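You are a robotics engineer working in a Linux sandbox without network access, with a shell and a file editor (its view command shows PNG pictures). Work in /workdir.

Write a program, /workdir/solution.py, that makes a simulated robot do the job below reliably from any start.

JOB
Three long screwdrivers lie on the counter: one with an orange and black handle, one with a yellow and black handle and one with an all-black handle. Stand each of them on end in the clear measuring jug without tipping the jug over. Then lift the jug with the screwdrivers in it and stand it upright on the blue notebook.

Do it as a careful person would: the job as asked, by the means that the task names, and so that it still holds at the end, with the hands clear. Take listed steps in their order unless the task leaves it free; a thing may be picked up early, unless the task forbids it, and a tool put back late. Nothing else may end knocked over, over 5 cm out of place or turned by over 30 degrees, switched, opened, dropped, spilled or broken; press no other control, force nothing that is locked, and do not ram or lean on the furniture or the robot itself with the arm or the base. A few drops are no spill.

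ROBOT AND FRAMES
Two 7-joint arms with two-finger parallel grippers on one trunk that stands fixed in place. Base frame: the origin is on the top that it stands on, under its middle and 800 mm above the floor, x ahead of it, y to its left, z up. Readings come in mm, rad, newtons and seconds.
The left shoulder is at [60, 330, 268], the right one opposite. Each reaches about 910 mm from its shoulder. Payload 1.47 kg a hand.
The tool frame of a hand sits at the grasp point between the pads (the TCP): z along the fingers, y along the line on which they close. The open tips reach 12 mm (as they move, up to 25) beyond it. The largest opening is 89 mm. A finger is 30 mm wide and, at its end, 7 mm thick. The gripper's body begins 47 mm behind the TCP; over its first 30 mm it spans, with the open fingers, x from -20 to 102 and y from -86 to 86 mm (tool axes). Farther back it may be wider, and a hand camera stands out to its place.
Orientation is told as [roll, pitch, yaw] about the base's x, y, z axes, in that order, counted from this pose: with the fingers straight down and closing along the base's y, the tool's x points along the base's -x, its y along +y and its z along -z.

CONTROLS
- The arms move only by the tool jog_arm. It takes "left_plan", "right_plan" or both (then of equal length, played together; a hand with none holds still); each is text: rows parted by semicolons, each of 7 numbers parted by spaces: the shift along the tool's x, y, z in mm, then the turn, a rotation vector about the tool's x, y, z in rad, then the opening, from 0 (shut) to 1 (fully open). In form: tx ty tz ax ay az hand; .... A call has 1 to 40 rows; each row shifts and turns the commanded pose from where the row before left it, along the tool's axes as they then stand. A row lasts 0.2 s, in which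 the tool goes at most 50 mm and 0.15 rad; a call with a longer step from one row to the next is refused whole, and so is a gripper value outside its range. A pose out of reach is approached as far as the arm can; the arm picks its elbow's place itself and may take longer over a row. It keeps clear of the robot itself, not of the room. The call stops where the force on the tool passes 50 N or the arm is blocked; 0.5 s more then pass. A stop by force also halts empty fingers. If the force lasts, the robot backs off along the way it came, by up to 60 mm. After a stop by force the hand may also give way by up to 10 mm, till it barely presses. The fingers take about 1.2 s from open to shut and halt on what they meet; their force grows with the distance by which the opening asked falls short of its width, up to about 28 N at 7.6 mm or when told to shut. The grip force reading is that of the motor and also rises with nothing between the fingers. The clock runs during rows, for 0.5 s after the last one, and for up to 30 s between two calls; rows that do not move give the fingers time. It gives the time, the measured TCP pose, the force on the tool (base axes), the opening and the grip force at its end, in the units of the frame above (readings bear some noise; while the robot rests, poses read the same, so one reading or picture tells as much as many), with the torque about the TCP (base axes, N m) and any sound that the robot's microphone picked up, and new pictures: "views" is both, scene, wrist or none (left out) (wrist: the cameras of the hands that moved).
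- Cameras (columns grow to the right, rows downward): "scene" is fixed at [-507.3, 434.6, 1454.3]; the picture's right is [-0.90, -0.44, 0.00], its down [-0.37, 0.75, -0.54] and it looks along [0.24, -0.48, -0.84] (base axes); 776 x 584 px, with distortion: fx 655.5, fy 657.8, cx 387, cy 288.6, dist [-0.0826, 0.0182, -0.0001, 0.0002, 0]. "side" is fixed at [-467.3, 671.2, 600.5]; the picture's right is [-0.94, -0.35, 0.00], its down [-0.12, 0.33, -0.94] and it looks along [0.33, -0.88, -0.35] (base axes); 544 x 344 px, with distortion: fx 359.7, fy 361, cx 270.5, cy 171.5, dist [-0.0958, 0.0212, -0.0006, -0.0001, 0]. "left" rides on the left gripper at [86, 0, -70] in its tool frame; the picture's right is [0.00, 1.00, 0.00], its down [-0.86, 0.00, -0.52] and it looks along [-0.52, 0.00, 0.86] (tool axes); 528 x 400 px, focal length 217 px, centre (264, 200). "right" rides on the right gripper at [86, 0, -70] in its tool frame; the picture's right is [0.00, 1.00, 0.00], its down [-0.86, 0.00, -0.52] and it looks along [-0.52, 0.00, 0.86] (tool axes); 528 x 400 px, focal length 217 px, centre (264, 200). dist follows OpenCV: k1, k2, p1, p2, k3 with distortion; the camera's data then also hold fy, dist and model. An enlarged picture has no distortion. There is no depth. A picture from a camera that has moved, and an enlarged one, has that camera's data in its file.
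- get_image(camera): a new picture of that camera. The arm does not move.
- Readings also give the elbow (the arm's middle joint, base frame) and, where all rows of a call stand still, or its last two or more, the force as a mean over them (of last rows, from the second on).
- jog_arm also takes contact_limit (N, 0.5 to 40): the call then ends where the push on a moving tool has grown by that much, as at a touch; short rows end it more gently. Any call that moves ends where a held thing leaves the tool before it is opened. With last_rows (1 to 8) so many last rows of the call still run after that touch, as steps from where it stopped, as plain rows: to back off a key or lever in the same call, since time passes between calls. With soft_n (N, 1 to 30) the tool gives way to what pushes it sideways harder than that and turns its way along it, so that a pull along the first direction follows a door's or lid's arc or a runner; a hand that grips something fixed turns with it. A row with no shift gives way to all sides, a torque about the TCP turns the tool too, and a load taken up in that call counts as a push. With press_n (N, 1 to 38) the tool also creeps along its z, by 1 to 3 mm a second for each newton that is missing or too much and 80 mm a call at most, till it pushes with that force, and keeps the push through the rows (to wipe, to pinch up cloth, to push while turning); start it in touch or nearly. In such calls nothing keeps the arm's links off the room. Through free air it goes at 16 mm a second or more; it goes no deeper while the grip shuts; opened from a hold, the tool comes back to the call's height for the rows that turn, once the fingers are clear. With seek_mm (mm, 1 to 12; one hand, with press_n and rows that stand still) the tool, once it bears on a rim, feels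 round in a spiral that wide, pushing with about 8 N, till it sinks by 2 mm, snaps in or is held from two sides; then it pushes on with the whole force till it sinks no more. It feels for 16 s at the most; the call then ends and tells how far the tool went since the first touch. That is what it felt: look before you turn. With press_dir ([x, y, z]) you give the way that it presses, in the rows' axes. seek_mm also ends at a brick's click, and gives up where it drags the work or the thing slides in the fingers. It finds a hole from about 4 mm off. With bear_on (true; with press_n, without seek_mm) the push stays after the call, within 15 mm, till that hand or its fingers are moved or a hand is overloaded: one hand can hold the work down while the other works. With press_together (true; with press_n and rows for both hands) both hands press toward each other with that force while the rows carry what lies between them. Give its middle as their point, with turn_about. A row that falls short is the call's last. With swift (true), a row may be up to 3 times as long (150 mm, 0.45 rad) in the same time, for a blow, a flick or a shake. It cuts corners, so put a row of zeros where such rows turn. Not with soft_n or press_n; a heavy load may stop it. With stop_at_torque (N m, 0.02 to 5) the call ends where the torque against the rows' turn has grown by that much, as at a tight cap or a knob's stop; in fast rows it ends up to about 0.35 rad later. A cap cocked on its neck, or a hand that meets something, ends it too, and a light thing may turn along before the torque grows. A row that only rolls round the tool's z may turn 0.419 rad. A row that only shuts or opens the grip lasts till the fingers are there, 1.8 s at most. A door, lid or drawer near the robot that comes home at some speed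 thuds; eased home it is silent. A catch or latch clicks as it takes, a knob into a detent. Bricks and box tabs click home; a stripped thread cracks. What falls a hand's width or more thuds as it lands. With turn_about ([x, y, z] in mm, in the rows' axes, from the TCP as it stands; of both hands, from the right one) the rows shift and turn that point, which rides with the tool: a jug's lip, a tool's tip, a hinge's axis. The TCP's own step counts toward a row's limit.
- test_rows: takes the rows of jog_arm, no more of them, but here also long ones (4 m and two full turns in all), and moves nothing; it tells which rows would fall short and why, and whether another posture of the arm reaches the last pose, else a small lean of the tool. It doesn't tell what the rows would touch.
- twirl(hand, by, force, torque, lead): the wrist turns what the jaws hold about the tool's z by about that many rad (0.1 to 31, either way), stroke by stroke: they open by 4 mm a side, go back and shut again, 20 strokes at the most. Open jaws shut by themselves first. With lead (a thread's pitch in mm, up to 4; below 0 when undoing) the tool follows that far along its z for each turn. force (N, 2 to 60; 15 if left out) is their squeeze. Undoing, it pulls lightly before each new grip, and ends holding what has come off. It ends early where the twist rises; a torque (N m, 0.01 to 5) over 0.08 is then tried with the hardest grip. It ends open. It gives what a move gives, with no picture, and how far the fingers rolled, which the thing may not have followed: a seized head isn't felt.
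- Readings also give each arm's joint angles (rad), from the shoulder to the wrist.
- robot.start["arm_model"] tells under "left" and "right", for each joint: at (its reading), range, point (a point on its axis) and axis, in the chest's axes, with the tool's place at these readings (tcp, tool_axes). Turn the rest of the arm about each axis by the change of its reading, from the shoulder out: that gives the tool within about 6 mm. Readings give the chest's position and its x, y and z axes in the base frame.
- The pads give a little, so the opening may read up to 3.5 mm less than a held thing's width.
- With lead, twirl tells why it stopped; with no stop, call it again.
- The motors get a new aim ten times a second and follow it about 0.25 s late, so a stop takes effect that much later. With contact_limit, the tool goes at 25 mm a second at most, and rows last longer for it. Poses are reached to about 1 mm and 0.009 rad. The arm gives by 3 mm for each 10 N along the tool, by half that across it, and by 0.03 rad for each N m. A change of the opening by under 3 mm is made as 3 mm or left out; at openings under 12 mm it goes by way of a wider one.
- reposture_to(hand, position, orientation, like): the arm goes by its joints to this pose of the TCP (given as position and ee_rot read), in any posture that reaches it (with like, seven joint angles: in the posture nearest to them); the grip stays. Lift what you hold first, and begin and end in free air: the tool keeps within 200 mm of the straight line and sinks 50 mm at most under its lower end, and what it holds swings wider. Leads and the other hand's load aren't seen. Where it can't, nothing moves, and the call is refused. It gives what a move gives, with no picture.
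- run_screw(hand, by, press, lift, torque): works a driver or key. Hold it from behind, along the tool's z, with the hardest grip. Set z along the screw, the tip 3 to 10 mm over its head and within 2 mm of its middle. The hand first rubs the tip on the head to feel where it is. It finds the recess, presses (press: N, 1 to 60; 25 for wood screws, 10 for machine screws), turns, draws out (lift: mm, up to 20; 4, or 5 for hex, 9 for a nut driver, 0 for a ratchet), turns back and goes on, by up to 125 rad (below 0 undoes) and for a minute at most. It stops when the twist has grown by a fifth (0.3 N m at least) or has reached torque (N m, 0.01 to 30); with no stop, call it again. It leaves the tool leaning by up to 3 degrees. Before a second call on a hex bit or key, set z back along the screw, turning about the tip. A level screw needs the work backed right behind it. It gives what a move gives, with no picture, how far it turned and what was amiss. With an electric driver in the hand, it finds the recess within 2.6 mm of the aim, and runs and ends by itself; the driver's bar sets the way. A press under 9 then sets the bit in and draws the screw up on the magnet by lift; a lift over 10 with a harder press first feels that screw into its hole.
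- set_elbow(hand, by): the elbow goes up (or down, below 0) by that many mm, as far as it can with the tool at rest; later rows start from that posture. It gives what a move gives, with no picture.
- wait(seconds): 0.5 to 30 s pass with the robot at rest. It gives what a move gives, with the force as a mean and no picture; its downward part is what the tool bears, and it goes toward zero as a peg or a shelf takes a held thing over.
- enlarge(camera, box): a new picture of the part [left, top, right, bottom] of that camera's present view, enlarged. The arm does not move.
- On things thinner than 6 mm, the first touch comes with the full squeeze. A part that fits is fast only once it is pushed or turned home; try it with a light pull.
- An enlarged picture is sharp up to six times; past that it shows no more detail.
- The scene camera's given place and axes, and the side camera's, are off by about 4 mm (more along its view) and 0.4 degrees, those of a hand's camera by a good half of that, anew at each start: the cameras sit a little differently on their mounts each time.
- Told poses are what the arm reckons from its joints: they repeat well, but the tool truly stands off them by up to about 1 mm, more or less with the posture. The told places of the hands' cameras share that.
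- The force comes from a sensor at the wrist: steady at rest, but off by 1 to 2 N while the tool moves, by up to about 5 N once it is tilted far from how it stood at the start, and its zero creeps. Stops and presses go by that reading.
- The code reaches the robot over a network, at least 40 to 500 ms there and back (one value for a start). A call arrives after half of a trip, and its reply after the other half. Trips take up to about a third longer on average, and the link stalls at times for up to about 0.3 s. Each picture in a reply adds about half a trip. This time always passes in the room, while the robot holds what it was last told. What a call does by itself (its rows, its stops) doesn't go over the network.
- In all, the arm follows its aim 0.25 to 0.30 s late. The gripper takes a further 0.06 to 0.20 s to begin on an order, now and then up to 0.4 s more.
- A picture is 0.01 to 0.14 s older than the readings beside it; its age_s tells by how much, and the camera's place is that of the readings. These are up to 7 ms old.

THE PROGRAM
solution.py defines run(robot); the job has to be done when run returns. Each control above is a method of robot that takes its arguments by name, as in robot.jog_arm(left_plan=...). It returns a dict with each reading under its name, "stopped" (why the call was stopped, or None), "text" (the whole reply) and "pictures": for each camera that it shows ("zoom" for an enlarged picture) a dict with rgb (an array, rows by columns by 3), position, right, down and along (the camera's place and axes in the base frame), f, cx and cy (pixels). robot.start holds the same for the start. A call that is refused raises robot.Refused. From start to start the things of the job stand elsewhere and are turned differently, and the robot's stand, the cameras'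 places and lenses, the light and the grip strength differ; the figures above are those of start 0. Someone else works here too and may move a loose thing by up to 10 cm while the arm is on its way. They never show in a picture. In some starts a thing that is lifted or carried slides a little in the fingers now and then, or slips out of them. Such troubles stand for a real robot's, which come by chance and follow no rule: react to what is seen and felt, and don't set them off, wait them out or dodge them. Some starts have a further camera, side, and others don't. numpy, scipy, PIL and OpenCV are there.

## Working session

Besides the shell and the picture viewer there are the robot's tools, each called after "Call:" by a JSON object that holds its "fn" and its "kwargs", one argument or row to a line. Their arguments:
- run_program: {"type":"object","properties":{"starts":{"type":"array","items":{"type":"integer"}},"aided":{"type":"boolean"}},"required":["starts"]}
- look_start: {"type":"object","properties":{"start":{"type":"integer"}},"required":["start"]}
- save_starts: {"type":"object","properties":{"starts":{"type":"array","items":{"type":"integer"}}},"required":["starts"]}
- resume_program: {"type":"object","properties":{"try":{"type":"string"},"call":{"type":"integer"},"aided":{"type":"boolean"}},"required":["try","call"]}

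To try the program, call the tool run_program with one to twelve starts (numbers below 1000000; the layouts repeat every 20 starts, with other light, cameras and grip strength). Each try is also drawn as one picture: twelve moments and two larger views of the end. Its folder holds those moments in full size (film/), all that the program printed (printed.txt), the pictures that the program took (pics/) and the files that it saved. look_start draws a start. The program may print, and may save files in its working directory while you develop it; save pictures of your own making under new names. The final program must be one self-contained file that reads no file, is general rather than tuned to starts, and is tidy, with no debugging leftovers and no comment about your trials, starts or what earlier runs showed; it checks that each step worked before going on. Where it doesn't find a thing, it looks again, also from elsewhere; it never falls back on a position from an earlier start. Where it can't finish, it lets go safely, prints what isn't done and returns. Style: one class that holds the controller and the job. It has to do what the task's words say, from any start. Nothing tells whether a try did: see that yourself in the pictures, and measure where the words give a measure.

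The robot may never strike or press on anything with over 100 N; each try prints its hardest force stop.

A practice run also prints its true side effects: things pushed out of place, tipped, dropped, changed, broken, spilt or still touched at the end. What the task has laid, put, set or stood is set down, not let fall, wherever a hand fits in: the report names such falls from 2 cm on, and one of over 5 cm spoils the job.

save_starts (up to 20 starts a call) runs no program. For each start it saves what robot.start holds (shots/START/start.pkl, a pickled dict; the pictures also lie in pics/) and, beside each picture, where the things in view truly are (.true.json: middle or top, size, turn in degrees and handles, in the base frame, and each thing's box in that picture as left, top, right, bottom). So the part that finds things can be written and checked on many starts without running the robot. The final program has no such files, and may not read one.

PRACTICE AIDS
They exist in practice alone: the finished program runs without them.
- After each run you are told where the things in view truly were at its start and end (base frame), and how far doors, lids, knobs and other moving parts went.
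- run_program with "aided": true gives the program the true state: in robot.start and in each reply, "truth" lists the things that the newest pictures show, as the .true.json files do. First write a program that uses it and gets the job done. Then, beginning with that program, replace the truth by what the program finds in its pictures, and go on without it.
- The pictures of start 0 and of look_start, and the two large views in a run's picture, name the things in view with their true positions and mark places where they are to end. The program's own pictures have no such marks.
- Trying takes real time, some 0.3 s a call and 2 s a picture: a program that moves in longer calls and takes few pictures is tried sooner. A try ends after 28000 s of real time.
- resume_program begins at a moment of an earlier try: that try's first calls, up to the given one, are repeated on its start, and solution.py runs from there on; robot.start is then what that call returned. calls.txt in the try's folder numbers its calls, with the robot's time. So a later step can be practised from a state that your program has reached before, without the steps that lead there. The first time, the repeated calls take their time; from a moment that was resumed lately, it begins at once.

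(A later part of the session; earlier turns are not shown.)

```bash
cd /workdir && sed -n 1,300p src/4_job.py
```

```text
    # ------------------------------------------------------------------ looking

    def place_of(self, thing):
        if thing in self.lying:
            return self.lying[thing][0] + 70 * self.lying[thing][1]
        known = {"jug": self.jug, "notebook": self.notebook}.get(thing)
        return None if known is None else np.r_[known[:2], 0]

    def is_held(self, name):
        return self.held is not None and self.held[1] == name

    def on_notebook(self, places, margin):
        """Whether places lie over the notebook, at least a margin from its edges."""
        if self.notebook is None:
            return np.zeros(np.shape(places)[:-1], bool)
        axes = heading(self.notebook[2] + np.array([0, np.pi / 2]))[:, :2]
        return (np.abs((places[..., :2] - self.notebook[:2]) @ axes.T) < NOTEBOOK_HALF - margin).all(-1)

    def spot_jug(self, view, near, radius, step):
        """The best match for the jug on the counter or on the notebook, and its pose."""
        feet = (0.0, NOTEBOOK_TOP) if self.on_notebook(near, -radius) else (0.0,)
        fits = [self.find_jug(self.apart_from(view, self.standing), near, radius, foot, step) for foot in feet]
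        score, jug = best_of(fits)
        return score, fits[-1 if self.on_notebook(jug, -20) else 0][1]

    def set_jug(self, jug, turn=True):
        """Take a new pose for the jug, with or without its turn; what stands in it goes along."""
        if self.jug is not None:
            jug = jug if turn else np.r_[jug[:2], self.jug[2], jug[3]]
            change = self.jug_pose(jug) @ np.linalg.inv(self.jug_pose(self.jug))
            self.standing = {name: carried(change, driver) for name, driver in self.standing.items()}
        self.jug = jug

    def survey(self, views):
        """Note where the things are in these pictures, and update the map. Returns what a hand's camera saw."""
        for view in views:
            self.carve(view)
        if self.extent is None:
            raise RuntimeError("the counter is not in sight")
        seen = set()

        def is_news(thing, place, close):
            """A hand's camera always counts, the far one only for what it shows in a new place."""
            if thing in seen:
                return False
            seen.update([thing] if close else [])
            return close or self.place_of(thing) is None or np.linalg.norm((place - self.place_of(thing))[:2]) > 28

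        for view in views:
            close, view = "dist" not in view, self.apart_from(view, self.standing)
            for name in DRIVERS:
                if name not in self.standing and not self.is_held(name):
                    score, driver = self.find_lying(view, name)
                    if score > SEEN_LYING and is_news(name, driver[0] + 70 * driver[1], close):
                        self.lying[name] = driver
            score, notebook = self.find_notebook(view)
            if score > SEEN_NOTEBOOK and is_news("notebook", notebook, close):
                self.notebook = notebook
            score, jug = self.spot_jug(view, self.extent.mean(0), np.ptp(self.extent, axis=0).max() / 2, 2.0)
            if score > SEEN_JUG and is_news("jug", jug[:3], close):
                if self.jug is None or np.linalg.norm(jug[:2] - self.jug[:2]) > 12:
                    self.set_jug(jug, turn=False)
        self.update_map()
        return seen

    def look_at(self, hand, point, distance, aslant=False):
        """Hold the hand's camera over a point, if asked from some side, and take a picture."""
        leans, sides, turns = lattice((0.3, 0.6) if aslant else (0, 0.3, 0.6), *[np.arange(8) * np.pi / 4] * 2).T
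        sights = unit(leans[:, None] * heading(sides) - UP)
        camera = make_pose(CAMERA_IN_TOOL, [-0.25, 0.55 if self.held else 0, 1], [1, 0, 0])
        poses = make_pose(point - distance * sights, sights, heading(turns + sides / 8)) @ np.linalg.inv(camera)
        spheres = self.tool_spheres(hand)
        clearance = self.tool_clearance(hand, poses, spheres)
        costs = np.where(clearance > 15, 3 * leans + ramp(clearance, 50, 15), np.inf)
        costs += self.random.random(len(costs)) * (1.5 if aslant else 0.8)
        self.travel_to_best(hand, self.ranked(hand, poses[:, None], costs, spheres))
        return self.snap(hand)

    def search_spots(self):
        """Places on the counter to look at, from the middle of the work outwards."""
        spots = self.cells[::22, ::22][self.counter[::22, ::22]]
        return list(spots[np.argsort(np.linalg.norm(spots - self.focus, axis=1))])

    def inspect(self, hand, thing):
        """Look at a thing from above until it is seen well. If it is not where it was, search for it."""
        spots, misses = self.search_spots(), 0
        for _ in range(12):
            believed = self.place_of(thing)
            searching = believed is None or misses > 1
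            place = (spots.pop(0) if spots else self.focus) if searching else believed
            try:
                view = self.look_at(hand, place, 400 if thing == "jug" or searching else 330, aslant=misses == 1)
            except RuntimeError:
                misses += 1
                continue
            seen = self.survey([view, self.snap("scene")])
            now = self.place_of(thing)
            if thing in seen and np.linalg.norm((now - place)[:2]) < 120:
                return view
            turned_up = now is not None and (believed is None or np.linalg.norm(now - believed) > 25)
            misses = 0 if thing in seen or turned_up else misses + 1
        self.lying.pop(thing, None)
        self.vain_searches += 1
        raise RuntimeError(f"no view shows the {thing} {'screwdriver ' * (thing in DRIVERS)}well")

    def inspect_jug(self, hand):
        """Measure the jug from above, and note which screwdrivers stand in it and how."""
        sought, found = [name for name in DRIVERS if name not in self.lying and not self.is_held(name)], {}
        for attempt in range(3):
            view = self.look_at(hand, self.place_of("jug"), 400, aslant=True) if attempt else self.inspect(hand, "jug")
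            zoom = self.close_up(hand, view, self.place_of("jug") + JUG_HEIGHT * UP, 135)
            score, jug = self.spot_jug(zoom, self.jug, 25, 1.0)
            if score > SEEN_JUG:
                self.set_jug(jug, turn=False)
                self.jug = jug
            for name in (name for name in sought if name not in found):
                match, driver = self.find_standing(self.apart_from(zoom, found), name)
                if match > SEEN_STANDING:
                    found[name] = self.standing[name] = driver
                    self.lying.pop(name, None)
            if score > SEEN_JUG and len(found) == len(self.standing):
                break
        for name in set(self.standing) - set(found):
            views = [self.apart_from(picture, self.standing) for picture in (view, self.snap("scene"))]
            match, driver = best_of([self.find_lying(picture, name) for picture in views])
            if match > SEEN_LYING:
                self.lying[name] = driver
                del self.standing[name]
        score, jug = self.jug_in_scene(30)
        if score > SEEN_JUG:
            self.scene_error = jug[:2] - self.jug[:2]
        self.update_map()

    def jug_in_scene(self, radius):
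        scene = self.robot.start["pictures"]["scene"]
        view = self.close_up("scene", scene, self.place_of("jug") + 80 * UP, radius + 120)
        return self.spot_jug(view, self.jug, radius, 1.5)

    def check_jug_in_place(self, hand=None):
        """Raise if the far camera, or that of the given hand, shows the jug somewhere else."""
        score, jug = self.spot_jug(self.snap(hand), self.jug, 120, 1.5) if hand else (0.0, self.jug)
        if score < SEEN_JUG:
            far_score, far_jug = self.jug_in_scene(120)
            far_jug[:2] -= self.scene_error
            both_agree = np.linalg.norm(far_jug[:2] - jug[:2]) < 10
            score, jug = far_score + score * both_agree, far_jug
        if score > GLIMPSED_JUG and np.linalg.norm(jug[:2] - self.jug[:2]) > 11:
            self.set_jug(jug, turn=False)
            raise RuntimeError("the jug has moved")

    # ------------------------------------------------------------------ choosing and parking a hand

    def take_hand(self, thing, choice):
        """Choose a hand for a thing and the jug, on an odd choice the other one, and make room for it."""
        places = np.array([self.focus if place is None else place for place in map(self.place_of, (thing, "jug"))])
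        reach = {hand: np.linalg.norm((places - self.arms[hand]["shoulder"])[:, :2], axis=1) for hand in HANDS}
        eased = [130 * (thing in DRIVERS), 0]
        better, worse = sorted(HANDS, key=lambda hand: (reach[hand] - eased).max() - 40 * (hand == self.busy_hand))
        hand, idle = (worse, better) if choice % 2 and reach[worse].max() < 720 else (better, worse)
        self.park(idle, [*places, self.arms[hand]["shoulder"]])
        self.busy_hand = hand
        self.set_opening(hand, FULL_GAP)
        return hand

    def park(self, hand, places):
        """Get a hand away from these places, and as far as it is easy, from all the work."""
        work = [place for place in map(self.place_of, (*DRIVERS, "jug", "notebook")) if place is not None]

        def room(poses, points):
            return np.linalg.norm(poses[..., None, :2, 3] - np.array(points)[:, :2], axis=-1).min(-1)

        sides, turns, radii = lattice(np.arange(16) * np.pi / 8, np.arange(4) * np.pi / 2, (240, 330)).T
        poses = make_pose(self.arms[hand]["shoulder"] + radii[:, None] * heading(sides) + 130 * UP, -UP,
                          heading(sides + turns))
        spheres = self.tool_spheres(hand)
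        if room(self.pose(hand), places) < 350:
            costs = 4 * ramp(room(poses, places), 480, 150) + ramp(room(poses, work + places), 550, 150)
            costs[self.tool_clearance(hand, poses, spheres) < 60] = np.inf
            self.travel_to_best(hand, self.ranked(hand, poses[:, None], costs, spheres, travel=0.5))

    # ------------------------------------------------------------------ taking a screwdriver

    def grasps(self, hand, name, view):
        """Ways to take a lying screwdriver: legs (down to it), their costs, the openings and its widths there."""
        butt, axis = self.lying[name]
        across, near_butt = np.cross(UP, axis), DRIVERS[name]["station"]
        slants, stations, flips, gaps, draws, rolls = lattice(
            np.radians((42, 52, 62, 72, 81, 90, 105, 120)), (*near_butt + np.array([-7, 0, 7, 22]), 74, 93),
            (1, -1), PICK_GAPS, (0, 50, -50), (0, 0.2, -0.2)).T
        middles = butt + stations[:, None] * axis
        sweep = lattice(np.r_[-21:22:3], np.r_[-42:-19:3, 21:43:3]) @ np.array([axis, across])
        cable = self.sample(view, "shine", middles[:, None] + (4 - LYING_HEIGHT) * UP + sweep).max(1) > 0.5
        bites = LYING_HEIGHT - np.where(cable, 9.0, 4.0) - 24 * np.abs(rolls)
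        upward = np.cos(rolls)[:, None] * UP + np.sin(rolls)[:, None] * across
        pointing = np.cos(slants)[:, None] * axis - np.sin(slants)[:, None] * upward
        standoffs = (24 * np.sin(slants) + 15 * np.abs(np.cos(slants)) - bites) / np.sin(slants)
        poses = make_pose(middles - standoffs[:, None] * pointing, pointing, flips[:, None] * axis)
        lifts = HOVER * upward - draws[:, None] * axis
        legs = np.stack([shifted(poses, lifts * share) for share in (1, 0.6, 0.3, 0)], 1)
        clearance, base = np.zeros(len(legs)), self.arms[hand]["links"][0]
        for gap in PICK_GAPS:
            ways, spheres = legs[gaps == gap], self.hand_spheres(gap)
            clearance[gaps == gap] = np.minimum(self.tool_clearance(hand, ways, spheres, (name,), True).min(1),
                                                sphere_gaps(placed(ways, spheres), base).min((1, 2)) - BODY_MARGIN + 2)
        rises = np.insert(lifts[:, None, None] * np.linspace(0.2, 1, 6)[:, None, None], 3, 0, -1)
        snag = self.room_gaps(hand, self.driver_spheres(name, self.lying[name]) + rises, (name,), True).min((1, 2))
        contact = np.minimum(bites / (np.abs(np.cos(slants)) + 1e-3), 30) / np.sin(slants)
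        contact -= np.maximum(12 + 15 / np.sin(slants) - stations, 0) * (slants < 1.6)
        costs = (2 * np.abs(slants - np.radians(66)) + np.abs(stations - near_butt) / 20 + np.abs(draws) / 100
                 + 0.9 * (flips < 0) + 2 * ramp(bites, 11.5, 0) + 2 * np.abs(rolls) + 0.7 * (gaps < PICK_GAPS[0])
                 + 2 * ramp(clearance, 20, 0) + 3 * ramp(snag, 10, -10) + 1.5 * ramp(contact, 25, 10))
        return legs, np.where((clearance > 2) & (bites > 5), costs, np.inf), gaps, handle_width(stations)

    def pick_up(self, hand, name):
        legs, costs, gaps, widths = self.grasps(hand, name, self.inspect(hand, name))
        options = self.ranked(hand, legs, costs, self.hand_spheres(PICK_GAPS[0]), batches=20, travel=0.2)
        for rank, (_, index, _) in enumerate(options[:8]):
            if self.insertions(hand, name, carried(np.linalg.inv(legs[index, -1]), self.lying[name]), 2)[1]:
                options.insert(0, options.pop(rank))
                break
        index = self.travel_to_best(hand, options)
        driver = carried(np.linalg.inv(legs[index, -1]), self.lying[name])
        self.set_opening(hand, gaps[index])
        leg = shifted(legs[index], self.fine_aim(hand, name))
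        try:
            if not (self.glide(hand, leg[:2]) and self.glide(hand, leg[-1:], step=4, touch=5)):
                if not self.readings["stopped"] or np.linalg.norm(self.pose(hand)[:3, 3] - leg[-1, :3, 3]) > 7:
                    self.dead_ends.append(leg[-1])
                    raise RuntimeError(f"the hand does not get down to the {name} screwdriver")
                self.glide(hand, [shifted(self.pose(hand), 1.5 * UP)])
            self.set_opening(hand, 0.0)
            if not -5 < self.gap(hand) - widths[index] < 7:
                self.set_opening(hand, gaps[index])
                self.dead_ends.append(leg[-1])
                raise RuntimeError(f"the {name} screwdriver is not well between the fingers")
            del self.lying[name]
            self.hold(hand, name, driver)
        finally:
            self.glide(hand, leg[:1], step=12)

    def fine_aim(self, hand, name):
        """The small sideways shift that brings the hand over a lying screwdriver. Raises if that has moved."""
        butt, axis = self.lying[name]
        view, across = self.snap(hand), np.cross(UP, axis)
        score, found = self.find_lying(view, name)
        change = found[0] + 50 * found[1] - butt - 50 * axis
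        if score > 0.25 and abs(change @ across) < 10 and abs(change @ axis) < 22 and found[1] @ axis > 0.97:
            return (change @ across) * across
        if score > SEEN_LYING:
            self.lying[name] = found
        elif self.sample(view, "seen", butt + np.r_[10:101:10][:, None] * axis).mean() < 0.8:
            return np.zeros(3)
        raise RuntimeError(f"the {name} screwdriver has moved")

    def is_gripping(self, hand):
        return 20 < self.gap(hand) < 39

    def hold(self, hand, name, driver):
        self.held, self.load[hand] = (hand, name, driver), self.driver_spheres(name, driver)

    def let_go(self, hand, gap):
        self.held, self.load[hand] = None, NO_SPHERES
        self.set_opening(hand, gap)

    def check_grip(self):
        hand, name, _ = self.held
        if not self.is_gripping(hand):
            self.let_go(hand, RELEASE_GAP)
            raise RuntimeError(f"the {name} screwdriver has slipped out")

    def measure_held(self):
        """Look at the held screwdriver and note its pose. Returns how far its tip has slid, or None if unseen."""
        hand, name, (butt, axis) = self.held
        view = self.snap(hand)
        self.call("wait", seconds=0.5)
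        self.check_grip()
        score, found = self.find_held(view)
        slide = np.linalg.norm(found[0] - butt + DRIVERS[name]["length"] * (found[1] - axis))
        if score > np.interp(slide, (25, 70), (GLIMPSED_HELD, SEEN_HELD)) - 0.05 * self.variety:
            self.hold(hand, name, found)
            return slide
        faces_camera = axis[0] > 0.1
        return None if faces_camera else 0.0

    def lay_down(self):
        """Lay the held screwdriver on a free part of the counter, well away from the arm's base."""
        self.measure_held()
        hand, name, held = self.held
        spots = self.cells[::5, ::5][self.counter[::5, ::5]]
        reach = np.linalg.norm((spots - self.arms[hand]["shoulder"])[:, :2], axis=1)
        spots = spots[(reach > 220) & (reach < 560) & ~self.on_notebook(spots, -120)]
        room = np.minimum(self.room_gaps(hand, np.insert(spots + 20 * UP, 3, 0, -1), low=True),
                          np.minimum(spots[:, :2] - self.extent[0], self.extent[1] - spots[:, :2]).min(1))
        spots = spots[np.argsort(np.linalg.norm(spots - self.focus, axis=1) / 10 - np.minimum(room, 170))[:16]]
        index, turns = lattice(range(len(spots)), np.arange(12) * np.pi / 6).T
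        in_hand = make_pose(held[0] + 70 * held[1], held[1], UP)
        poses = make_pose(spots[index.astype(int)] + LYING_HEIGHT * UP, heading(turns), -UP) @ np.linalg.inv(in_hand)
        legs = np.stack([shifted(poses, height * UP) for height in (HOVER, 30, 0)], 1)
        spheres = np.vstack([self.hand_spheres(PICK_GAPS[0]), self.load[hand]])
```

```bash
cd /workdir && sed -n 301,600p src/4_job.py; cat src/5_tail.py; cat dev/ev.py
```

```text
        clearance = self.tool_clearance(hand, legs, spheres, low=True).min(1)
        costs = np.where(clearance > 10, index / 10 + 2 * ramp(clearance, 50, 10), np.inf)
        leg = legs[self.travel_to_best(hand, self.ranked(hand, legs, costs, spheres))]
        self.glide(hand, leg[:2], step=15, touch=4)
        self.lower(hand, self.pose(hand)[2, 3] - leg[2, 2, 3] + 4, 2)
        self.lying[name] = carried(self.pose(hand), held)
        self.let_go(hand, PICK_GAPS[0])
        self.glide(hand, leg[:1])

    # ------------------------------------------------------------------ standing it in the jug

    def crowding(self, hand, circle):
        """The cost of letting the next handle lean on each side of the rim, given the best sides for the later ones.

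        The handles must keep apart and leave a part of the rim free, and the last should come nearest the arm.
        """
        foot = self.place_of("jug")
        taken = [[bearing(butt - foot)] for butt, _ in self.standing.values()]
        sides = lattice(*taken, *[circle] * (len(DRIVERS) - len(taken)))
        pinches = self.jug[2] + np.radians(np.r_[40:111:10, -110:-39:10])
        free = angle_between(sides[..., None], pinches).min(1).max(1)
        far = ramp(angle_between(sides, bearing(self.arms[hand]["shoulder"] - foot)), 0.6, 2.4)
        costs = (4 * ramp(free, 1.55, 0.8) + 3 * ramp(angle_between(sides, np.roll(sides, 1, 1)), 1.5, 0.7).sum(1)
                 + 0.7 * ramp(angle_between(sides, self.jug[2] + np.pi), 0.7, 0.3).sum(1)
                 + far @ (np.array([0, 1.5, 3]) * (np.arange(len(DRIVERS)) > len(taken))))
        return costs.reshape(len(circle), -1).min(1)

    def stances(self, hand, name):
        """The best few poses on the jug's floor for each side of the rim: sides, tips, axes and costs."""
        circle, foot, end = np.arange(24) * np.pi / 12, self.jug_pose(self.jug)[:3, 3], DRIVERS[name]["end"]
        sides, offsets, skews, leans = lattice(circle, (-8, 1, 10, 20), (0, -14, 14), (23, 33)).T
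        outward = heading(sides)
        tips = foot + JUG_FLOOR * UP + offsets[:, None] * outward + skews[:, None] * np.cross(UP, outward)
        axes = unit(tips - (foot + JUG_HEIGHT * UP + leans[:, None] * outward))
        way_down = np.insert(tips[:, None] + np.r_[30:240:6][:, None] * UP, 3, end, -1)
        costs = (np.interp(sides, circle, self.crowding(hand, circle)) + np.abs(offsets - 10) / 25
                 + np.abs(skews) / 30 + (33 - leans) / 20 + np.where(leans - offsets < 3 * end, np.inf, 0)
                 + 2.5 * ramp(self.room_gaps(hand, way_down, low=True).min(1), 16, -4)
                 + 3 * ramp(sphere_gaps(way_down, self.bumps).min(1), 16, 0))
        best = np.argsort(costs.reshape(len(circle), -1))[:, :5] + np.arange(0, len(costs), len(costs) // 24)[:, None]
        return [values[best.ravel()] for values in (sides, tips, axes, costs)]

    def insertions(self, hand, name, held, batches=10):
        """Ways to stand a held screwdriver in the jug: legs (straight down to the floor), and their ranking."""
        foot, turns = self.jug_pose(self.jug)[:3, 3], np.arange(24) * np.pi / 12
        sides, tips, axes, costs = (np.repeat(values, len(turns), 0) for values in self.stances(hand, name))
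        spins = np.resize(turns, len(sides))
        in_hand = make_pose(held[0] + DRIVERS[name]["length"] * held[1], held[1], UP)
        poses = make_pose(tips, axes, heading(sides + spins)) @ np.linalg.inv(in_hand)
        reaching = angle_between(sides + spins, bearing(foot - self.arms[hand]["shoulder"]))
        fingers = self.tool_clearance(hand, poses, self.hand_spheres(RELEASE_GAP))
        costs += 0.4 * np.abs(np.sin(spins)) + 1.5 * ramp(reaching, 0.7, 2.5) + 3 * ramp(fingers, 14, 0)
        keep = np.argsort(np.where(fingers > 3, costs, np.inf))[:min(600, (fingers > 3).sum())]
        if not len(keep):
            return None, []
        poses, costs = poses[keep], costs[keep]
        top = max([JUG_HEIGHT] + [butt[2] - foot[2] for butt, _ in self.standing.values()]) + 25
        legs = np.stack([shifted(poses, height * UP) for height in np.linspace(top, 0, 7)], 1)
        handle, shaft = np.split(self.driver_spheres(name, held), [HANDLE_SPHERES])
        spheres = np.vstack([self.hand_spheres(34), handle])
        leaving = self.tool_clearance(hand, self.way_out(poses), self.hand_spheres(RELEASE_GAP))
        clearance = np.minimum(self.tool_clearance(hand, legs, spheres).min(1), leaving.min(0))
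        brushing = self.room_gaps(hand, placed(legs, shaft), low=True).min((1, 2))
        costs += 2 * ramp(clearance, 10, 0) + 1.5 * ramp(brushing, 6, -8)
        costs[clearance < 3] = np.inf
        return legs, self.ranked(hand, legs, costs, np.vstack([spheres, shaft]), batches, 0.2)

    @staticmethod
    def way_out(pose):
        """The poses through which the open hand leaves a standing screwdriver."""
        steps = ((2, 0), (12, 45), (60, 70))
        return np.array([shifted(pose, rise * UP - back * pose[..., :3, 2]) for rise, back in steps])

    def bring_over_jug(self):
        """Carry the held screwdriver over the jug, aiming anew if it slides. Returns the leg down to the floor."""
        slide = self.measure_held()
        for tolerance in (9, 13, 18):
            legs, options = self.insertions(*self.held)
            if slide is None or not options:
                break
            leg = legs[self.travel_to_best(self.held[0], options)]
            slide = self.measure_held()
            if slide is not None and slide < tolerance:
                return leg
        name = self.held[1]
        self.lay_down()
        raise RuntimeError(f"the {name} screwdriver has to be taken anew")

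    def stand_in_jug(self):
        leg = self.bring_over_jug()
        hand, name, held = self.held
        self.check_jug_in_place()
        try:
            nearly = self.glide(hand, [leg[0], shifted(leg[-1], 35 * UP)], step=8, touch=4)
            landed = nearly and self.lower(hand, 35 + 18, 1.5)
            self.check_grip()
            if not landed:
                self.bumps = np.vstack([self.bumps, placed(self.pose(hand), self.load[hand][-1:])])
                raise RuntimeError(f"the {name} screwdriver does not land on the jug's floor")
            self.check_jug_in_place()
        except RuntimeError:
            self.glide(hand, leg[:1], step=10)
            raise
        self.standing[name] = carried(self.pose(hand), held)
        self.let_go(hand, RELEASE_GAP)
        self.glide(hand, self.way_out(self.pose(hand)), step=10)
        self.inspect_jug(hand)
        if name not in self.standing:
            raise RuntimeError(f"the {name} screwdriver has not stayed in the jug")

    # ------------------------------------------------------------------ the jug

    def pinches(self, hand):
        """Ways to pinch the jug's wall: legs (above the rim, on it) and their costs."""
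        sides, tilts, flips = lattice(np.arange(36) * np.pi / 18, (0, -0.3, 0.3, -0.55, 0.55), (1, -1)).T
        outward, foot = heading(sides), self.jug_pose(self.jug)[:3, 3]
        along_rim, up_wall = np.cross(UP, outward), unit(UP + outward * (RIM_RADIUS - FOOT_RADIUS) / JUG_HEIGHT)
        pointing = np.sin(tilts)[:, None] * along_rim - np.cos(tilts)[:, None] * up_wall
        poses = make_pose(foot + (RIM_RADIUS - 1) * outward + JUG_HEIGHT * UP - PINCH_DEPTH * up_wall
                          - pointing * 8 * np.abs(tilts)[:, None], pointing, flips[:, None] * along_rim)
        ways = np.stack([shifted(poses, height * up_wall) for height in np.linspace(0, OVER_HANDLES, 7)], 1)
        clearance = self.tool_clearance(hand, ways, self.hand_spheres(PINCH_GAP)).min(1)
        weights = sum((butt + 70 * axis - foot) / 5 for butt, axis in self.standing.values())
        from_handle = np.degrees(angle_between(sides, self.jug[2]))
        costs = (2 * np.abs(tilts) + 4 * ramp(clearance, 9, 0) + np.abs(along_rim @ weights) / 10
                 + 2 * ramp(from_handle, 45, 30) + 4 * ramp(from_handle, 125, 155))
        return ways[:, [-1, 0]], np.where(clearance > 1, costs, np.inf)

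    def carries(self, hand, pinch):
        """Ways to carry the jug from a pinch to the notebook: legs (lifted, ..., set down) and their costs."""
        start = self.jug_pose(self.jug)
        turns, along, across, bows = lattice(np.radians(np.r_[-180:181:30]), (-12, 0, 12), (-30, 0, 30),
                                             (0, -130, 130)).T
        middles = (np.r_[self.notebook[:2], NOTEBOOK_TOP] + along[:, None] * heading(self.notebook[2])
                   + across[:, None] * heading(self.notebook[2] + np.pi / 2))
        way = (middles - start[:3, 3]) * [1, 1, 0]
        bends = bows[:, None] * np.cross(UP, unit(way))
        jugs = [make_pose([*self.jug[:2], CARRY_HEIGHT] + share * way + np.sin(share * np.pi) * bends, UP,
                          heading(self.jug[2] + share * turns)) for share in np.linspace(0, 1, 7)]
        jugs.append(make_pose(middles, UP, heading(self.jug[2] + turns)))
        legs = np.stack(jugs, 1) @ np.linalg.inv(start) @ pinch
        spheres = np.vstack([self.hand_spheres(PINCH_GAP), placed(np.linalg.inv(pinch), self.jug_spheres())])
        clearance = self.tool_clearance(hand, legs, spheres, ("jug",), True)
        clearance = clearance[:, 1:].min(1) - np.minimum(clearance[:, 0] - 8, 0)
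        stretch = np.linalg.norm(legs[..., :3, 3] - 270 * legs[..., :3, 2] - self.arms[hand]["shoulder"], axis=-1)
        costs = (0.5 * np.abs(turns) + np.abs(along) / 12 + np.abs(across) / 40 + np.abs(bows) / 100
                 + 3 * ramp(clearance, 30, 0) + 6 * ramp(stretch.max(1), 670, 790))
        return legs, np.where(clearance > 4, costs, np.inf)

    def move_jug(self, hand):
        ways, pinch_costs = self.pinches(hand)
        legs, costs = [], []
        for index in np.argsort(pinch_costs)[:min(40, np.isfinite(pinch_costs).sum())]:
            carries, carry_costs = self.carries(hand, ways[index, 1])
            for best in np.argsort(carry_costs)[:20]:
                legs.append([*ways[index], *carries[best], shifted(carries[best, -1], OVER_HANDLES * UP)])
                costs.append(pinch_costs[index] + carry_costs[best])
        self.set_opening(hand, PINCH_GAP)
        options = self.ranked(hand, np.array(legs), np.array(costs), self.hand_spheres(PINCH_GAP), 20, 0.2)
        leg = legs[self.travel_to_best(hand, options)]
        self.check_jug_in_place(hand)
        way_up = np.linalg.inv(leg[1]) @ leg[0]
        try:
            if not self.glide(hand, leg[:2], step=5, touch=2.5):
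                self.dead_ends.append(leg[1])
                raise RuntimeError("the fingers meet the jug's rim")
            self.carry_jug(hand, leg[2:-2])
        finally:
            self.set_opening(hand, PINCH_GAP)
            self.glide(hand, [self.pose(hand) @ way_up], step=10)

    def carry_jug(self, hand, way):
        """Shut the fingers on the wall, carry the jug over the notebook, and stand it down wherever the way ends."""
        in_hand = np.linalg.inv(self.pose(hand)) @ self.jug_pose(self.jug)
        empty = self.borne_weight(hand)

        def note_jug():
            pose = self.pose(hand) @ in_hand
            self.set_jug(np.array([*pose[:2, 3], bearing(pose[:3, 0]), pose[2, 3]]))

        self.set_opening(hand, 0.0)
        try:
            if not self.glide(hand, way[:1], step=5) or self.borne_weight(hand) - empty < 2.0:
                raise RuntimeError("the jug does not come up")
            for _ in range(3):
                if not self.glide(hand, way[1:], step=12):
                    raise RuntimeError("the jug has slipped or met something")
                note_jug()
                if not self.notebook_has_moved(hand):
                    break
                legs, costs = self.carries(hand, self.pose(hand))
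                costs += self.follow(hand, legs, np.tile(self.joints(hand), (len(legs), 1)), self.tool_spheres(hand))
                if np.isinf(costs.min()):
                    raise RuntimeError("the notebook has moved out of reach")
                way = legs[costs.argmin(), :-1]
        finally:
            weight = self.borne_weight(hand) - empty
            if weight > 1.0:
                self.lower(hand, (self.pose(hand) @ in_hand)[2, 3] + 4, weight)
            note_jug()
            self.set_jug(np.r_[self.jug[:3], NOTEBOOK_TOP * self.on_notebook(self.jug, 0)])

    def notebook_has_moved(self, hand):
        """Look for the notebook under the carried jug, and note its new place if it has one."""
        for camera in (hand, "scene"):
            score, notebook = self.find_notebook(self.apart_from(self.snap(camera), self.standing))
            if score > SEEN_NOTEBOOK:
                moved = np.linalg.norm(notebook[:2] - self.notebook[:2]) > 25
                self.notebook = notebook if moved else self.notebook
                return moved
        return False

    # ------------------------------------------------------------------ the job

    def jug_is_placed(self):
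        return self.jug is not None and bool(self.on_notebook(self.jug, FOOT_RADIUS))

    def is_worth_going_on(self):
        return max(self.setbacks.values()) < MOST_SETBACKS and self.vain_searches < MOST_VAIN_SEARCHES

    def next_task(self):
        """The next screwdriver (first those that gave least trouble, then the most hemmed in), or the jug."""
        def order(name):
            if name not in self.lying or self.jug is None:
                return self.setbacks[name] // 2, np.inf
            room = [np.linalg.norm((self.place_of(name) - arm["shoulder"])[:2]) - 40 for arm in self.arms.values()]
            return self.setbacks[name] // 2, min(*room, np.linalg.norm(self.place_of(name)[:2] - self.jug[:2]))

        waiting = [name for name in DRIVERS if name not in self.standing]
        return self.held[1] if self.held else min(waiting, key=order, default="jug")

    def handle_driver(self, name):
        if self.held and not self.is_gripping(self.held[0]):
            self.let_go(self.held[0], RELEASE_GAP)
        if self.held and self.setbacks[name] % 3 == 0:
            self.lay_down()
        if self.held:
            self.inspect_jug(self.held[0])
        else:
            hand = self.take_hand(name, self.setbacks[name] // 3)
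            if not self.standing or name not in self.lying:
                self.inspect_jug(hand)
            if name in self.standing:
                return
            self.pick_up(hand, name)
        self.stand_in_jug()

    def handle_jug(self):
        hand = self.take_hand("notebook", self.setbacks["jug"] // 3)
        self.inspect(hand, "notebook")
        self.inspect_jug(hand)
        if len(self.standing) == len(DRIVERS) and not self.jug_is_placed():
            self.move_jug(hand)
            self.set_opening(hand, FULL_GAP)
            self.inspect_jug(hand)
        self.finished = len(self.standing) == len(DRIVERS) and self.jug_is_placed()
        if not self.finished:
            raise RuntimeError("the jug with all three screwdrivers is not seen on the notebook")

    def attempt(self, step, *arguments):
        """Run a step, and tell whether it went through."""
        try:
            step(*arguments)
        except (RuntimeError, self.robot.Refused) as trouble:
            print(f"Setback: {trouble}.")
            return False
        return True

    def run(self):
        pictures = self.robot.start["pictures"]
        in_sight = self.attempt(self.survey, [self.study(pictures[camera]) for camera in (*HANDS, "scene")])
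        while in_sight and not self.finished and self.is_worth_going_on():
            task = self.next_task()
            self.variety = min(0.4 * self.setbacks[task], 2.0)
            if not (self.attempt(self.handle_jug) if task == "jug" else self.attempt(self.handle_driver, task)):
                self.setbacks[task] += 1
        for _ in range(3):
            if self.held:
                self.attempt(self.lay_down)
        for name in DRIVERS:
            if name not in self.standing:
                print(f"Not done: the {name} screwdriver does not stand in the jug.")
        print("Done." if self.finished else "Not done: the filled jug has not been seen standing on the notebook.")


def run(robot):
    ScrewdriverJob(robot).run()
from pv import *
import os
def items(pat):
    for d in sorted(glob.glob('/workdir/runs/'+pat)):
        r=os.path.basename(d); run='%d.%s'%(int(r[:3]),r.split('start')[1])
        if not os.path.exists(d+'/log.txt'): continue
        for f in sorted(glob.glob(d+'/v*.pkl')):
            yield run,int(f[-7:-4]),f
def meta(f):
    d=pickle.load(open(f,'rb')); return d
def td(d,n):
    t=d['T'][NAMES[n]]; c=np.array(t['centre'],float); a=m.unit(c-np.array(t['handles'][0])); return c-a*LEN[n]/2,a
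if __name__=='__main__':
    kind=sys.argv[1]; ims=[]
    for run,n,f in items(sys.argv[2]):
        d=meta(f)
        if kind=='stand' and d['why']==['inspect_jug','close_up'] and d['standing']:
            j,v,d=load(run,n); sc,jug=j.spot_jug(v,j.jug,25,1.)
            if sc>.33: j.jug=jug
            im=np.ascontiguousarray(v['rgb'][...,::-1]); txt=''
            for nm in m.DRIVERS:
                sc,dr=j.find_standing(v,nm); txt+=' %s%.2f'%(nm[0].upper() if nm in j.standing else nm[0],sc)
                if sc>.25: draw(j,v,im,nm,dr)
            print(run,n,txt,flush=True); cv2.putText(im,'%s:%s %s'%(run,n,txt),(4,20),0,.7,(255,255,255),2); ims.append(im)
        if kind=='hover' and 'check_driver_in_place' in d['why']:
            j,v,d=load(run,n); T=j.pose(d['cam'])[:3,3]; nm=min(j.lying,key=lambda k:np.linalg.norm(j.place_of(k)-T)); b,a=j.lying[nm]
            sc,dr=j.find_lying(v,nm,b+50*a,130); B,A=td(d,nm); e=B+50*A-dr[0]-50*dr[1]; e0=B+50*A-b-50*a
            print(run,n,nm,'z%.0f flip%+.0f'%(T[2],np.sign(j.pose(d['cam'])[:3,0]@a)),'%.2f'%sc,'err along %.0f lat %.0f ang %.0f'%(e@A,e@np.cross(m.UP,A),np.degrees(m.angle_between(m.bearing(A),m.bearing(dr[1])))),'| belief %.0f %.0f tz %.0f'%(e0@A,e0@np.cross(m.UP,A),(B+50*A)[2]),flush=True)
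    if ims: sheet(ims,6,330,'/workdir/my/a.png')
```

```bash
cd /workdir && ls runs | tail -30; ls runs/019_start46 | head -20; cat dev/pv.py; cat dev/land.py; cat dev/devtail.py; du -sh runs; df -h /workdir
```

```text
017_start30
017_start31
017_start33
017_start34
017_start35
017_start37
017_start38
017_start39
018_start20
018_start24
018_start25
018_start26
018_start28
018_start29
018_start30
018_start32
018_start35
018_start37
019_start40
019_start41
019_start42
019_start43
019_start44
019_start45
019_start46
019_start47
019_start48
019_start49
019_start50
019_start51
calls.txt
film
film.png
log.txt
pics
printed.txt
solution.py
v004.pkl
v005.pkl
v006.pkl
v007.pkl
v009.pkl
v010.pkl
v014.pkl
v022.pkl
v023.pkl
v024.pkl
v025.pkl
v027.pkl
v028.pkl
import sys,glob; sys.path.insert(0,'/workdir/dev')
from vt import *
m=module(('1_head','2_motion','3_vision','4_job'))
def rdir(run):
    r,_,k=str(run).partition('.')
    return glob.glob('/workdir/runs/%03d_start%s'%(int(r),k or '*'))[0]
def load(run,n):
    d=pickle.load(open(rdir(run)+'/v%03d.pkl'%int(n),'rb')); d['pic']['rgb']=cv2.imdecode(d['pic']['rgb'],1)
    st=dict(S(int(rdir(run).split('start')[1].split('_')[0])%20))
    if 'arm_model' in d['readings']: st.update({k:d['readings'][k] for k in('arm_model','chest position')})
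    j=m.ScrewdriverJob(R(st)); j.readings.update(d['readings'])
    for k in ('lying','standing','jug','notebook','held','extent'): setattr(j,k,d[k])
    j.counter=((j.cells[...,:2]>=j.extent[0])&(j.cells[...,:2]<=j.extent[1])).all(-1)
    return j,j.study(d['pic']),d
def draw(j,v,im,n,dr,col=(0,255,0)):
    L=m.DRIVERS[n]['length']; b,a=dr; ac=m.unit(np.cross(a,v['position']-b)); s=np.array(m.HANDLE_PROFILE[0]+[106,L]); r=np.array(m.HANDLE_PROFILE[1]+[3,3])
    P=np.vstack([b+s[:,None]*a+r[:,None]*ac,(b+s[:,None]*a-r[:,None]*ac)[::-1]]); cv2.polylines(im,[np.clip(j.project(v,P),-3000,3000).round().astype(np.int32)],True,col,1)
def drawjug(j,v,im,jug,col=(255,255,0)):
    a=np.linspace(-np.pi,np.pi,61); r=59+11.8*np.exp(-(a/.3)**2); P=m.heading(a+jug[2]+np.pi)*r[:,None]+[jug[0],jug[1],jug[3]+145]
    for p in j.project(v,P)[::2]: cv2.circle(im,tuple(np.clip(p,-99,9999).round().astype(int).tolist()),1,col,-1)
if __name__=='__main__':
    ims=[]; run=sys.argv[1]
    for n in sys.argv[2:]:
        if ':' in n: run,n=n.split(':')
        j,v,d=load(run,n.rstrip('p')); im=paint(v) if n.endswith('p') else np.ascontiguousarray(v['rgb'][...,::-1]); txt=''
        if 'inspect_jug' in d['why'] and j.jug is not None:
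            sc,jug=j.spot_jug(v,j.jug,25,1.); drawjug(j,v,im,jug); txt+='J%.2f'%sc; j.jug=jug
            for nm in j.standing:
                sc,dr=j.find_standing(v,nm); draw(j,v,im,nm,dr); txt+=' %s%.2f'%(nm[0],sc)
        else:
            for nm,dr in {**j.lying,**j.standing}.items(): draw(j,v,im,nm,dr)
            if j.jug is not None: drawjug(j,v,im,j.jug)
        if j.held: draw(j,v,im,j.held[1],m.carried(j.pose(j.held[0]),j.held[2]),(255,0,255))
        cv2.putText(im,'%s:%s %s'%(run,n,txt),(4,16),0,.55,(255,255,255),2); ims.append(im)
    sheet(ims,min(4,len(ims)),480 if len(ims)>3 else 600,'/workdir/my/a.png')
import sys,glob,re,numpy as np
out=[]
for f in sorted(glob.glob('/workdir/runs/%s/log.txt'%sys.argv[1])):
    L=open(f).read().split('\n'); z0=None; task=''
    for i,l in enumerate(L):
        if l.startswith('TASK'): task=l.split()[2]; z0=None
        m=re.match(r'(\d+) jog . (\S+) \[\s*(\S+)\s+(\S+)\s+([-\d.]+)',l)
        if l.startswith('   held'): held=l.strip()
        if not m: continue
        z=float(m[5])
        if m[2]=='stand_in_jug/glide' and 'lim 4' in l: z0=z if 'STOP' not in l else None; h=held; zz=z; n=0
        elif m[2]=='lower/glide' and z0 is not None: zz=z; n+=1
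        elif z0 is not None and m[2] in('let_go/set_opening','stand_in_jug/glide'):
            out.append((zz-(z0-35),f.split('/')[-2],m[1],task,m[2][:6],n,h)); z0=None
out.sort()
v=np.array([o[0] for o in out]); print(len(v),np.percentile(v,[0,2,10,50,90,98,100]))
for o in out[:6]+out[-12:]: print(*o)


import pickle, sys, time, traceback
np.set_printoptions(precision=1, suppress=True, linewidth=200)
TN = {'orange': 'cross screwdriver', 'yellow': 'flat screwdriver', 'black': 'nut driver'}


class Dev(ScrewdriverJob):
    def __init__(s, robot):
        s.logf = open('log.txt', 'w'); s.n = 0; s.T = {}; s.metas = []; s.fresh = set()
        super().__init__(robot); s.note(robot.start)

    def log(s, *a):
        print(*a, file=s.logf, flush=True)

    def note(s, rep):
        if rep.get('truth'):
            s.fresh = {t['name'] for t in rep['truth']}
            s.T.update({t['name']: t for t in rep['truth']})

    def tdriver(s, n):
        t = s.T[TN[n]]; c = np.array(t['centre'], float); d = unit(c - np.array(t['handles'][0]))
        return c - d * DRIVERS[n]['length'] / 2, d

    def tjug(s):
        t = s.T['measuring jug']; y = np.radians(t['yaw'])
        return np.array([t['centre'][0] - 15 * np.cos(y), t['centre'][1] - 15 * np.sin(y), y, t['foot_top_z'][0]])

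    def derr(s, n, d):
        if TN[n] not in s.T: return ''
        B, A = s.tdriver(n); L = DRIVERS[n]['length']
        return '[%s grip %s tip %s %s]' % (n, (B + 50 * A - d[0] - 50 * d[1]).round(), (B + L * A - d[0] - L * d[1]).round(), '' if TN[n] in s.fresh else 'old')

    def jerr(s, j):
        if 'measuring jug' not in s.T: return ''
        J = s.tjug(); return '[jug %s yaw %.0f z %.0f/%.0f tilt %s]' % ((J[:2] - j[:2]).round(), np.degrees(angle_between(J[2], j[2])), j[3], J[3], s.T['measuring jug']['tilt'])

    def call(s, control, **k):
        s.n += 1
        chain = [f.name for f in traceback.extract_stack()[:-1] if f.name not in ('call', 'play', 'run', 'attempt', 'logged', 'travel', 'stride', 'travel_to_best', 'snap', '<module>')]
        try:
            rep = super().call(control, **k)
        except s.robot.Refused as e:
            s.log(s.n, control, 'REFUSED', str(e)[:100], s.joints(k['hand']).round(2).tolist() if 'like' in k else '', np.round(k.get('like', 0), 2).tolist()); raise
        s.note(rep)
        h = k.get('hand') or ('left' if 'left_plan' in k else 'right' if 'right_plan' in k else None)
        if h:
            x = ' dq %.2f' % np.abs(s.joints(h) - k['like']).max() if 'like' in k else ' rows %d lim %s' % (k[h + '_plan'].count(';') + 1, k.get('contact_limit'))
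            s.log(s.n, control[:3], h[0], '/'.join(chain[-2:]), s.pose(h)[:3, 3].round(), 'gap', s.gap(h), 'F', rep[h + '_wrist_force'], 'T', rep[h + '_torque'], x, ('STOP ' + rep['stopped'][:110].replace('the force on the tool changed by as much as was asked; the commanded pose', 'TOUCH')) if rep['stopped'] else '', *[(a, rep[a]) for a in rep if 'sound' in a or 'leant' in a or 'heard' in a or 'microphone' in a])
            if 'like' in k and np.abs(s.joints(h) - k['like']).max() > .2: s.log('   DEVIATES', np.round(k['like'], 2).tolist(), s.joints(h).round(2).tolist())
        elif control == 'wait':
            s.log(s.n, 'wait', rep['left_wrist_force'], rep['left_torque'], rep['right_wrist_force'], rep['right_torque'])
        for c, p in (rep.get('pictures') or {}).items():
            pickle.dump(dict(pic={**p, 'rgb': cv2.imencode('.png', p['rgb'])[1]}, why=chain[-2:], cam=k.get('camera'), T=s.T, fresh=s.fresh,
                             readings={a: b for a, b in s.readings.items() if a not in ('pictures', 'truth', 'text')},
                             lying=s.lying, standing=s.standing, jug=s.jug, notebook=s.notebook, held=s.held, extent=s.extent), open('v%03d.pkl' % s.n, 'wb'))
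        return rep

    def survey(s, views):
        seen = super().survey(views)
        s.log('   survey', s.n, sorted(seen), *[s.derr(*i) for i in s.lying.items()], s.jerr(s.jug) if s.jug is not None else 'nojug',
              'nb', None if s.notebook is None or 'notebook' not in s.T else (s.T['notebook']['centre'][:2] - s.notebook[:2]).round(), [round(w[1]) for w in s.walls])
        return seen

    def find_standing(s, view, name):
        r = super().find_standing(view, name); tip = r[1][0] + DRIVERS[name]['length'] * r[1][1]
        s.log('   standing', s.n, '%.2f' % r[0], s.derr(name, r[1]), 'side %.0f lean %.0f tip %s' % (np.degrees(bearing(r[1][0] - s.place_of('jug'))), np.degrees(np.arccos(-r[1][1][2])), (tip[:2] - s.jug[:2]).round())); return r

    def inspect_jug(s, hand):
        super().inspect_jug(hand); s.log('   in jug', list(s.standing))

    def find_lying(s, view, name):
        r = super().find_lying(view, name); who = sys._getframe(1).f_code.co_name
        if who != 'survey': s.log('   lying', s.n, who, '%.2f' % r[0], s.derr(name, r[1]), 'change', (r[1][0] - s.lying[name][0]).round() if name in s.lying else '')
        return r

    def find_held(s, view):
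        r = super().find_held(view); _, n, (b, a) = s.held; c = r[1][0] - b + DRIVERS[n]['length'] * (r[1][1] - a)
        s.log('   held', s.n, '%.2f' % r[0], 'flip %+d' % np.sign(a[0]), 'slant %.0f' % np.degrees(np.arccos(a[2])), 'tip change %.0f along %.0f' % (np.linalg.norm(c), c @ a)); return r

    def find_notebook(s, view):
        r = super().find_notebook(view)
        if sys._getframe(1).f_code.co_name != 'survey': s.log('   notebook', s.n, '%.2f' % r[0], (r[1][:2] - s.notebook[:2]).round())
        return r

    def spot_jug(s, view, near, radius, step):
        r = super().spot_jug(view, near, radius, step)
        if radius < 200: s.log('   jug', s.n, sys._getframe(1).f_code.co_name, '%.2f' % r[0], (r[1][:2] - s.jug[:2]).round(), s.jerr(r[1]))
        return r

    def travel_to_best(s, hand, options):
        s.log('   plan', sys._getframe(1).f_code.co_name, len(options), [round(float(o[0]), 1) for o in options[:3]])
        return super().travel_to_best(hand, options)

    def attempt(s, step, *a):
        s.log('TASK', step.__name__, a[0] if a and isinstance(a[0], str) else '', s.n)
        def logged(*a):
            try: step(*a)
            except Exception as e:
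                s.log('SETBACK', repr(e)); raise
        return super().attempt(logged, *a)


def run(robot):
    t = time.time(); job = Dev(robot); job.run(); print('calls', job.n, 'clock', job.readings['clock'], 'real %.0f' % (time.time() - t))
4.1G	runs
Filesystem      Size  Used Avail Use% Mounted on
/dev/vda        252G  5.7G   76G   7% /
```

```bash
cd /workdir && grep -h "standing" runs/018_start*/log.txt | head -30; grep -h "standing" runs/01[3-8]_start*/log.txt | grep -vc old; grep -h "standing" runs/01[3-8]_start*/log.txt | wc -l
```

```text
   standing 53 0.17 [black grip [ 16. -11.   5.] tip [ -5. -41.   2.] ] side 162 lean 11 tip [-8. 45.]
   standing 56 0.40 [black grip [ 14. -24.   9.] tip [-15.   7.   2.] ] side 134 lean 16 tip [ 1. -2.]
   standing 100 0.72 [yellow grip [0. 2. 1.] tip [14.  5.  5.] ] side 170 lean 18 tip [-15. -27.]
   standing 100 0.29 [black grip [ 0. -1.  4.] tip [16.  9.  3.] ] side 131 lean 13 tip [-29.  -1.]
   standing 103 0.29 [black grip [-54. -10.  11.] tip [28. -8.  3.] ] side 60 lean 21 tip [-37.  18.]
   standing 106 0.31 [black grip [-51.  -6.  11.] tip [32. -4.  3.] ] side 60 lean 21 tip [-41.  14.]
   standing 138 0.53 [orange grip [-3.  2.  1.] tip [5. 2. 0.] ] side 7 lean 8 tip [26. -5.]
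   standing 138 0.70 [yellow grip [-0.  2.  2.] tip [ 7. -2.  5.] ] side 171 lean 19 tip [ -9. -22.]
   standing 138 0.33 [black grip [-2.  1.  3.] tip [14.  8.  3.] ] side 131 lean 12 tip [-27.  -0.]
   standing 141 0.34 [black grip [-16.  86.  12.] tip [30. -6.  3.] ] side -104 lean 22 tip [-43.  14.]
   standing 144 0.36 [black grip [-37.  85.   9.] tip [11.  3.  3.] ] side -86 lean 19 tip [-24.   3.]
   standing 153 0.50 [orange grip [-1.  4.  2.] tip [9. 5. 0.] ] side 8 lean 9 tip [24. -5.]
   standing 153 0.63 [yellow grip [2. 5. 1.] tip [12.  2.  5.] ] side 170 lean 19 tip [-11. -23.]
   standing 153 0.27 [black grip [ 2. -1.  5.] tip [-7. -1.  3.] ] side 135 lean 15 tip [-4. 12.]
   standing 156 0.27 [black grip [-32. -12.   8.] tip [-2. 16.  3.] ] side 93 lean 19 tip [-9. -5.]
   standing 159 0.38 [black grip [-7. -3.  4.] tip [-22. -30.   3.] ] side 137 lean 14 tip [ 9. 40.]
   standing 174 0.50 [orange grip [1. 3. 1.] tip [11.  4.  0.] ] side 25 lean 11 tip [25. -8.]
   standing 174 0.64 [yellow grip [4. 3. 1.] tip [14.  0.  5.] ] side 171 lean 18 tip [-10. -21.]
   standing 174 0.27 [black grip [5. 1. 0.] tip [ 21. -10.   3.] ] side 134 lean 7 tip [-29.  19.]
   standing 177 0.34 [black grip [-53.  88.  10.] tip [27. 28.  3.] ] side -60 lean 20 tip [-37. -18.]
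   standing 180 0.35 [black grip [-13.  89.  12.] tip [32. -4.  3.] ] side -106 lean 22 tip [-43.  14.]
   standing 204 0.71 [orange grip [ 0. -1. -1.] tip [11. -7.  7.] ] side 158 lean 29 tip [ 34. -20.]
   standing 204 0.76 [yellow grip [-2.  2.  1.] tip [ 6. 11.  8.] ] side -115 lean 25 tip [38. -2.]
   standing 204 0.43 [black grip [2. 2. 3.] tip [ 7. 14.  4.] ] side -157 lean 10 tip [-18. -29.]
   standing 227 0.64 [orange grip [ 1.  2. -1.] tip [13.  4.  7.] ] side -173 lean 29 tip [38. -3.]
   standing 227 0.76 [yellow grip [-2.  5.  2.] tip [ 1. 15.  8.] ] side -86 lean 26 tip [32. 18.]
   standing 227 0.42 [black grip [-1.  3.  2.] tip [9. 9. 4.] ] side -130 lean 8 tip [-12. -23.]
   standing 51 0.56 [yellow grip [ 0. -2.  1.] tip [-12.  -2.   4.] ] side 42 lean 11 tip [ 7. 12.]
   standing 104 0.62 [yellow grip [-1.  3.  2.] tip [-6. -5.  4.] ] side 34 lean 12 tip [ 2. 16.]
   standing 104 0.66 [black grip [-27. -31. 260.] tip [-13.  29. 232.] ] side 87 lean 35 tip [-13. -44.]
423
423
```

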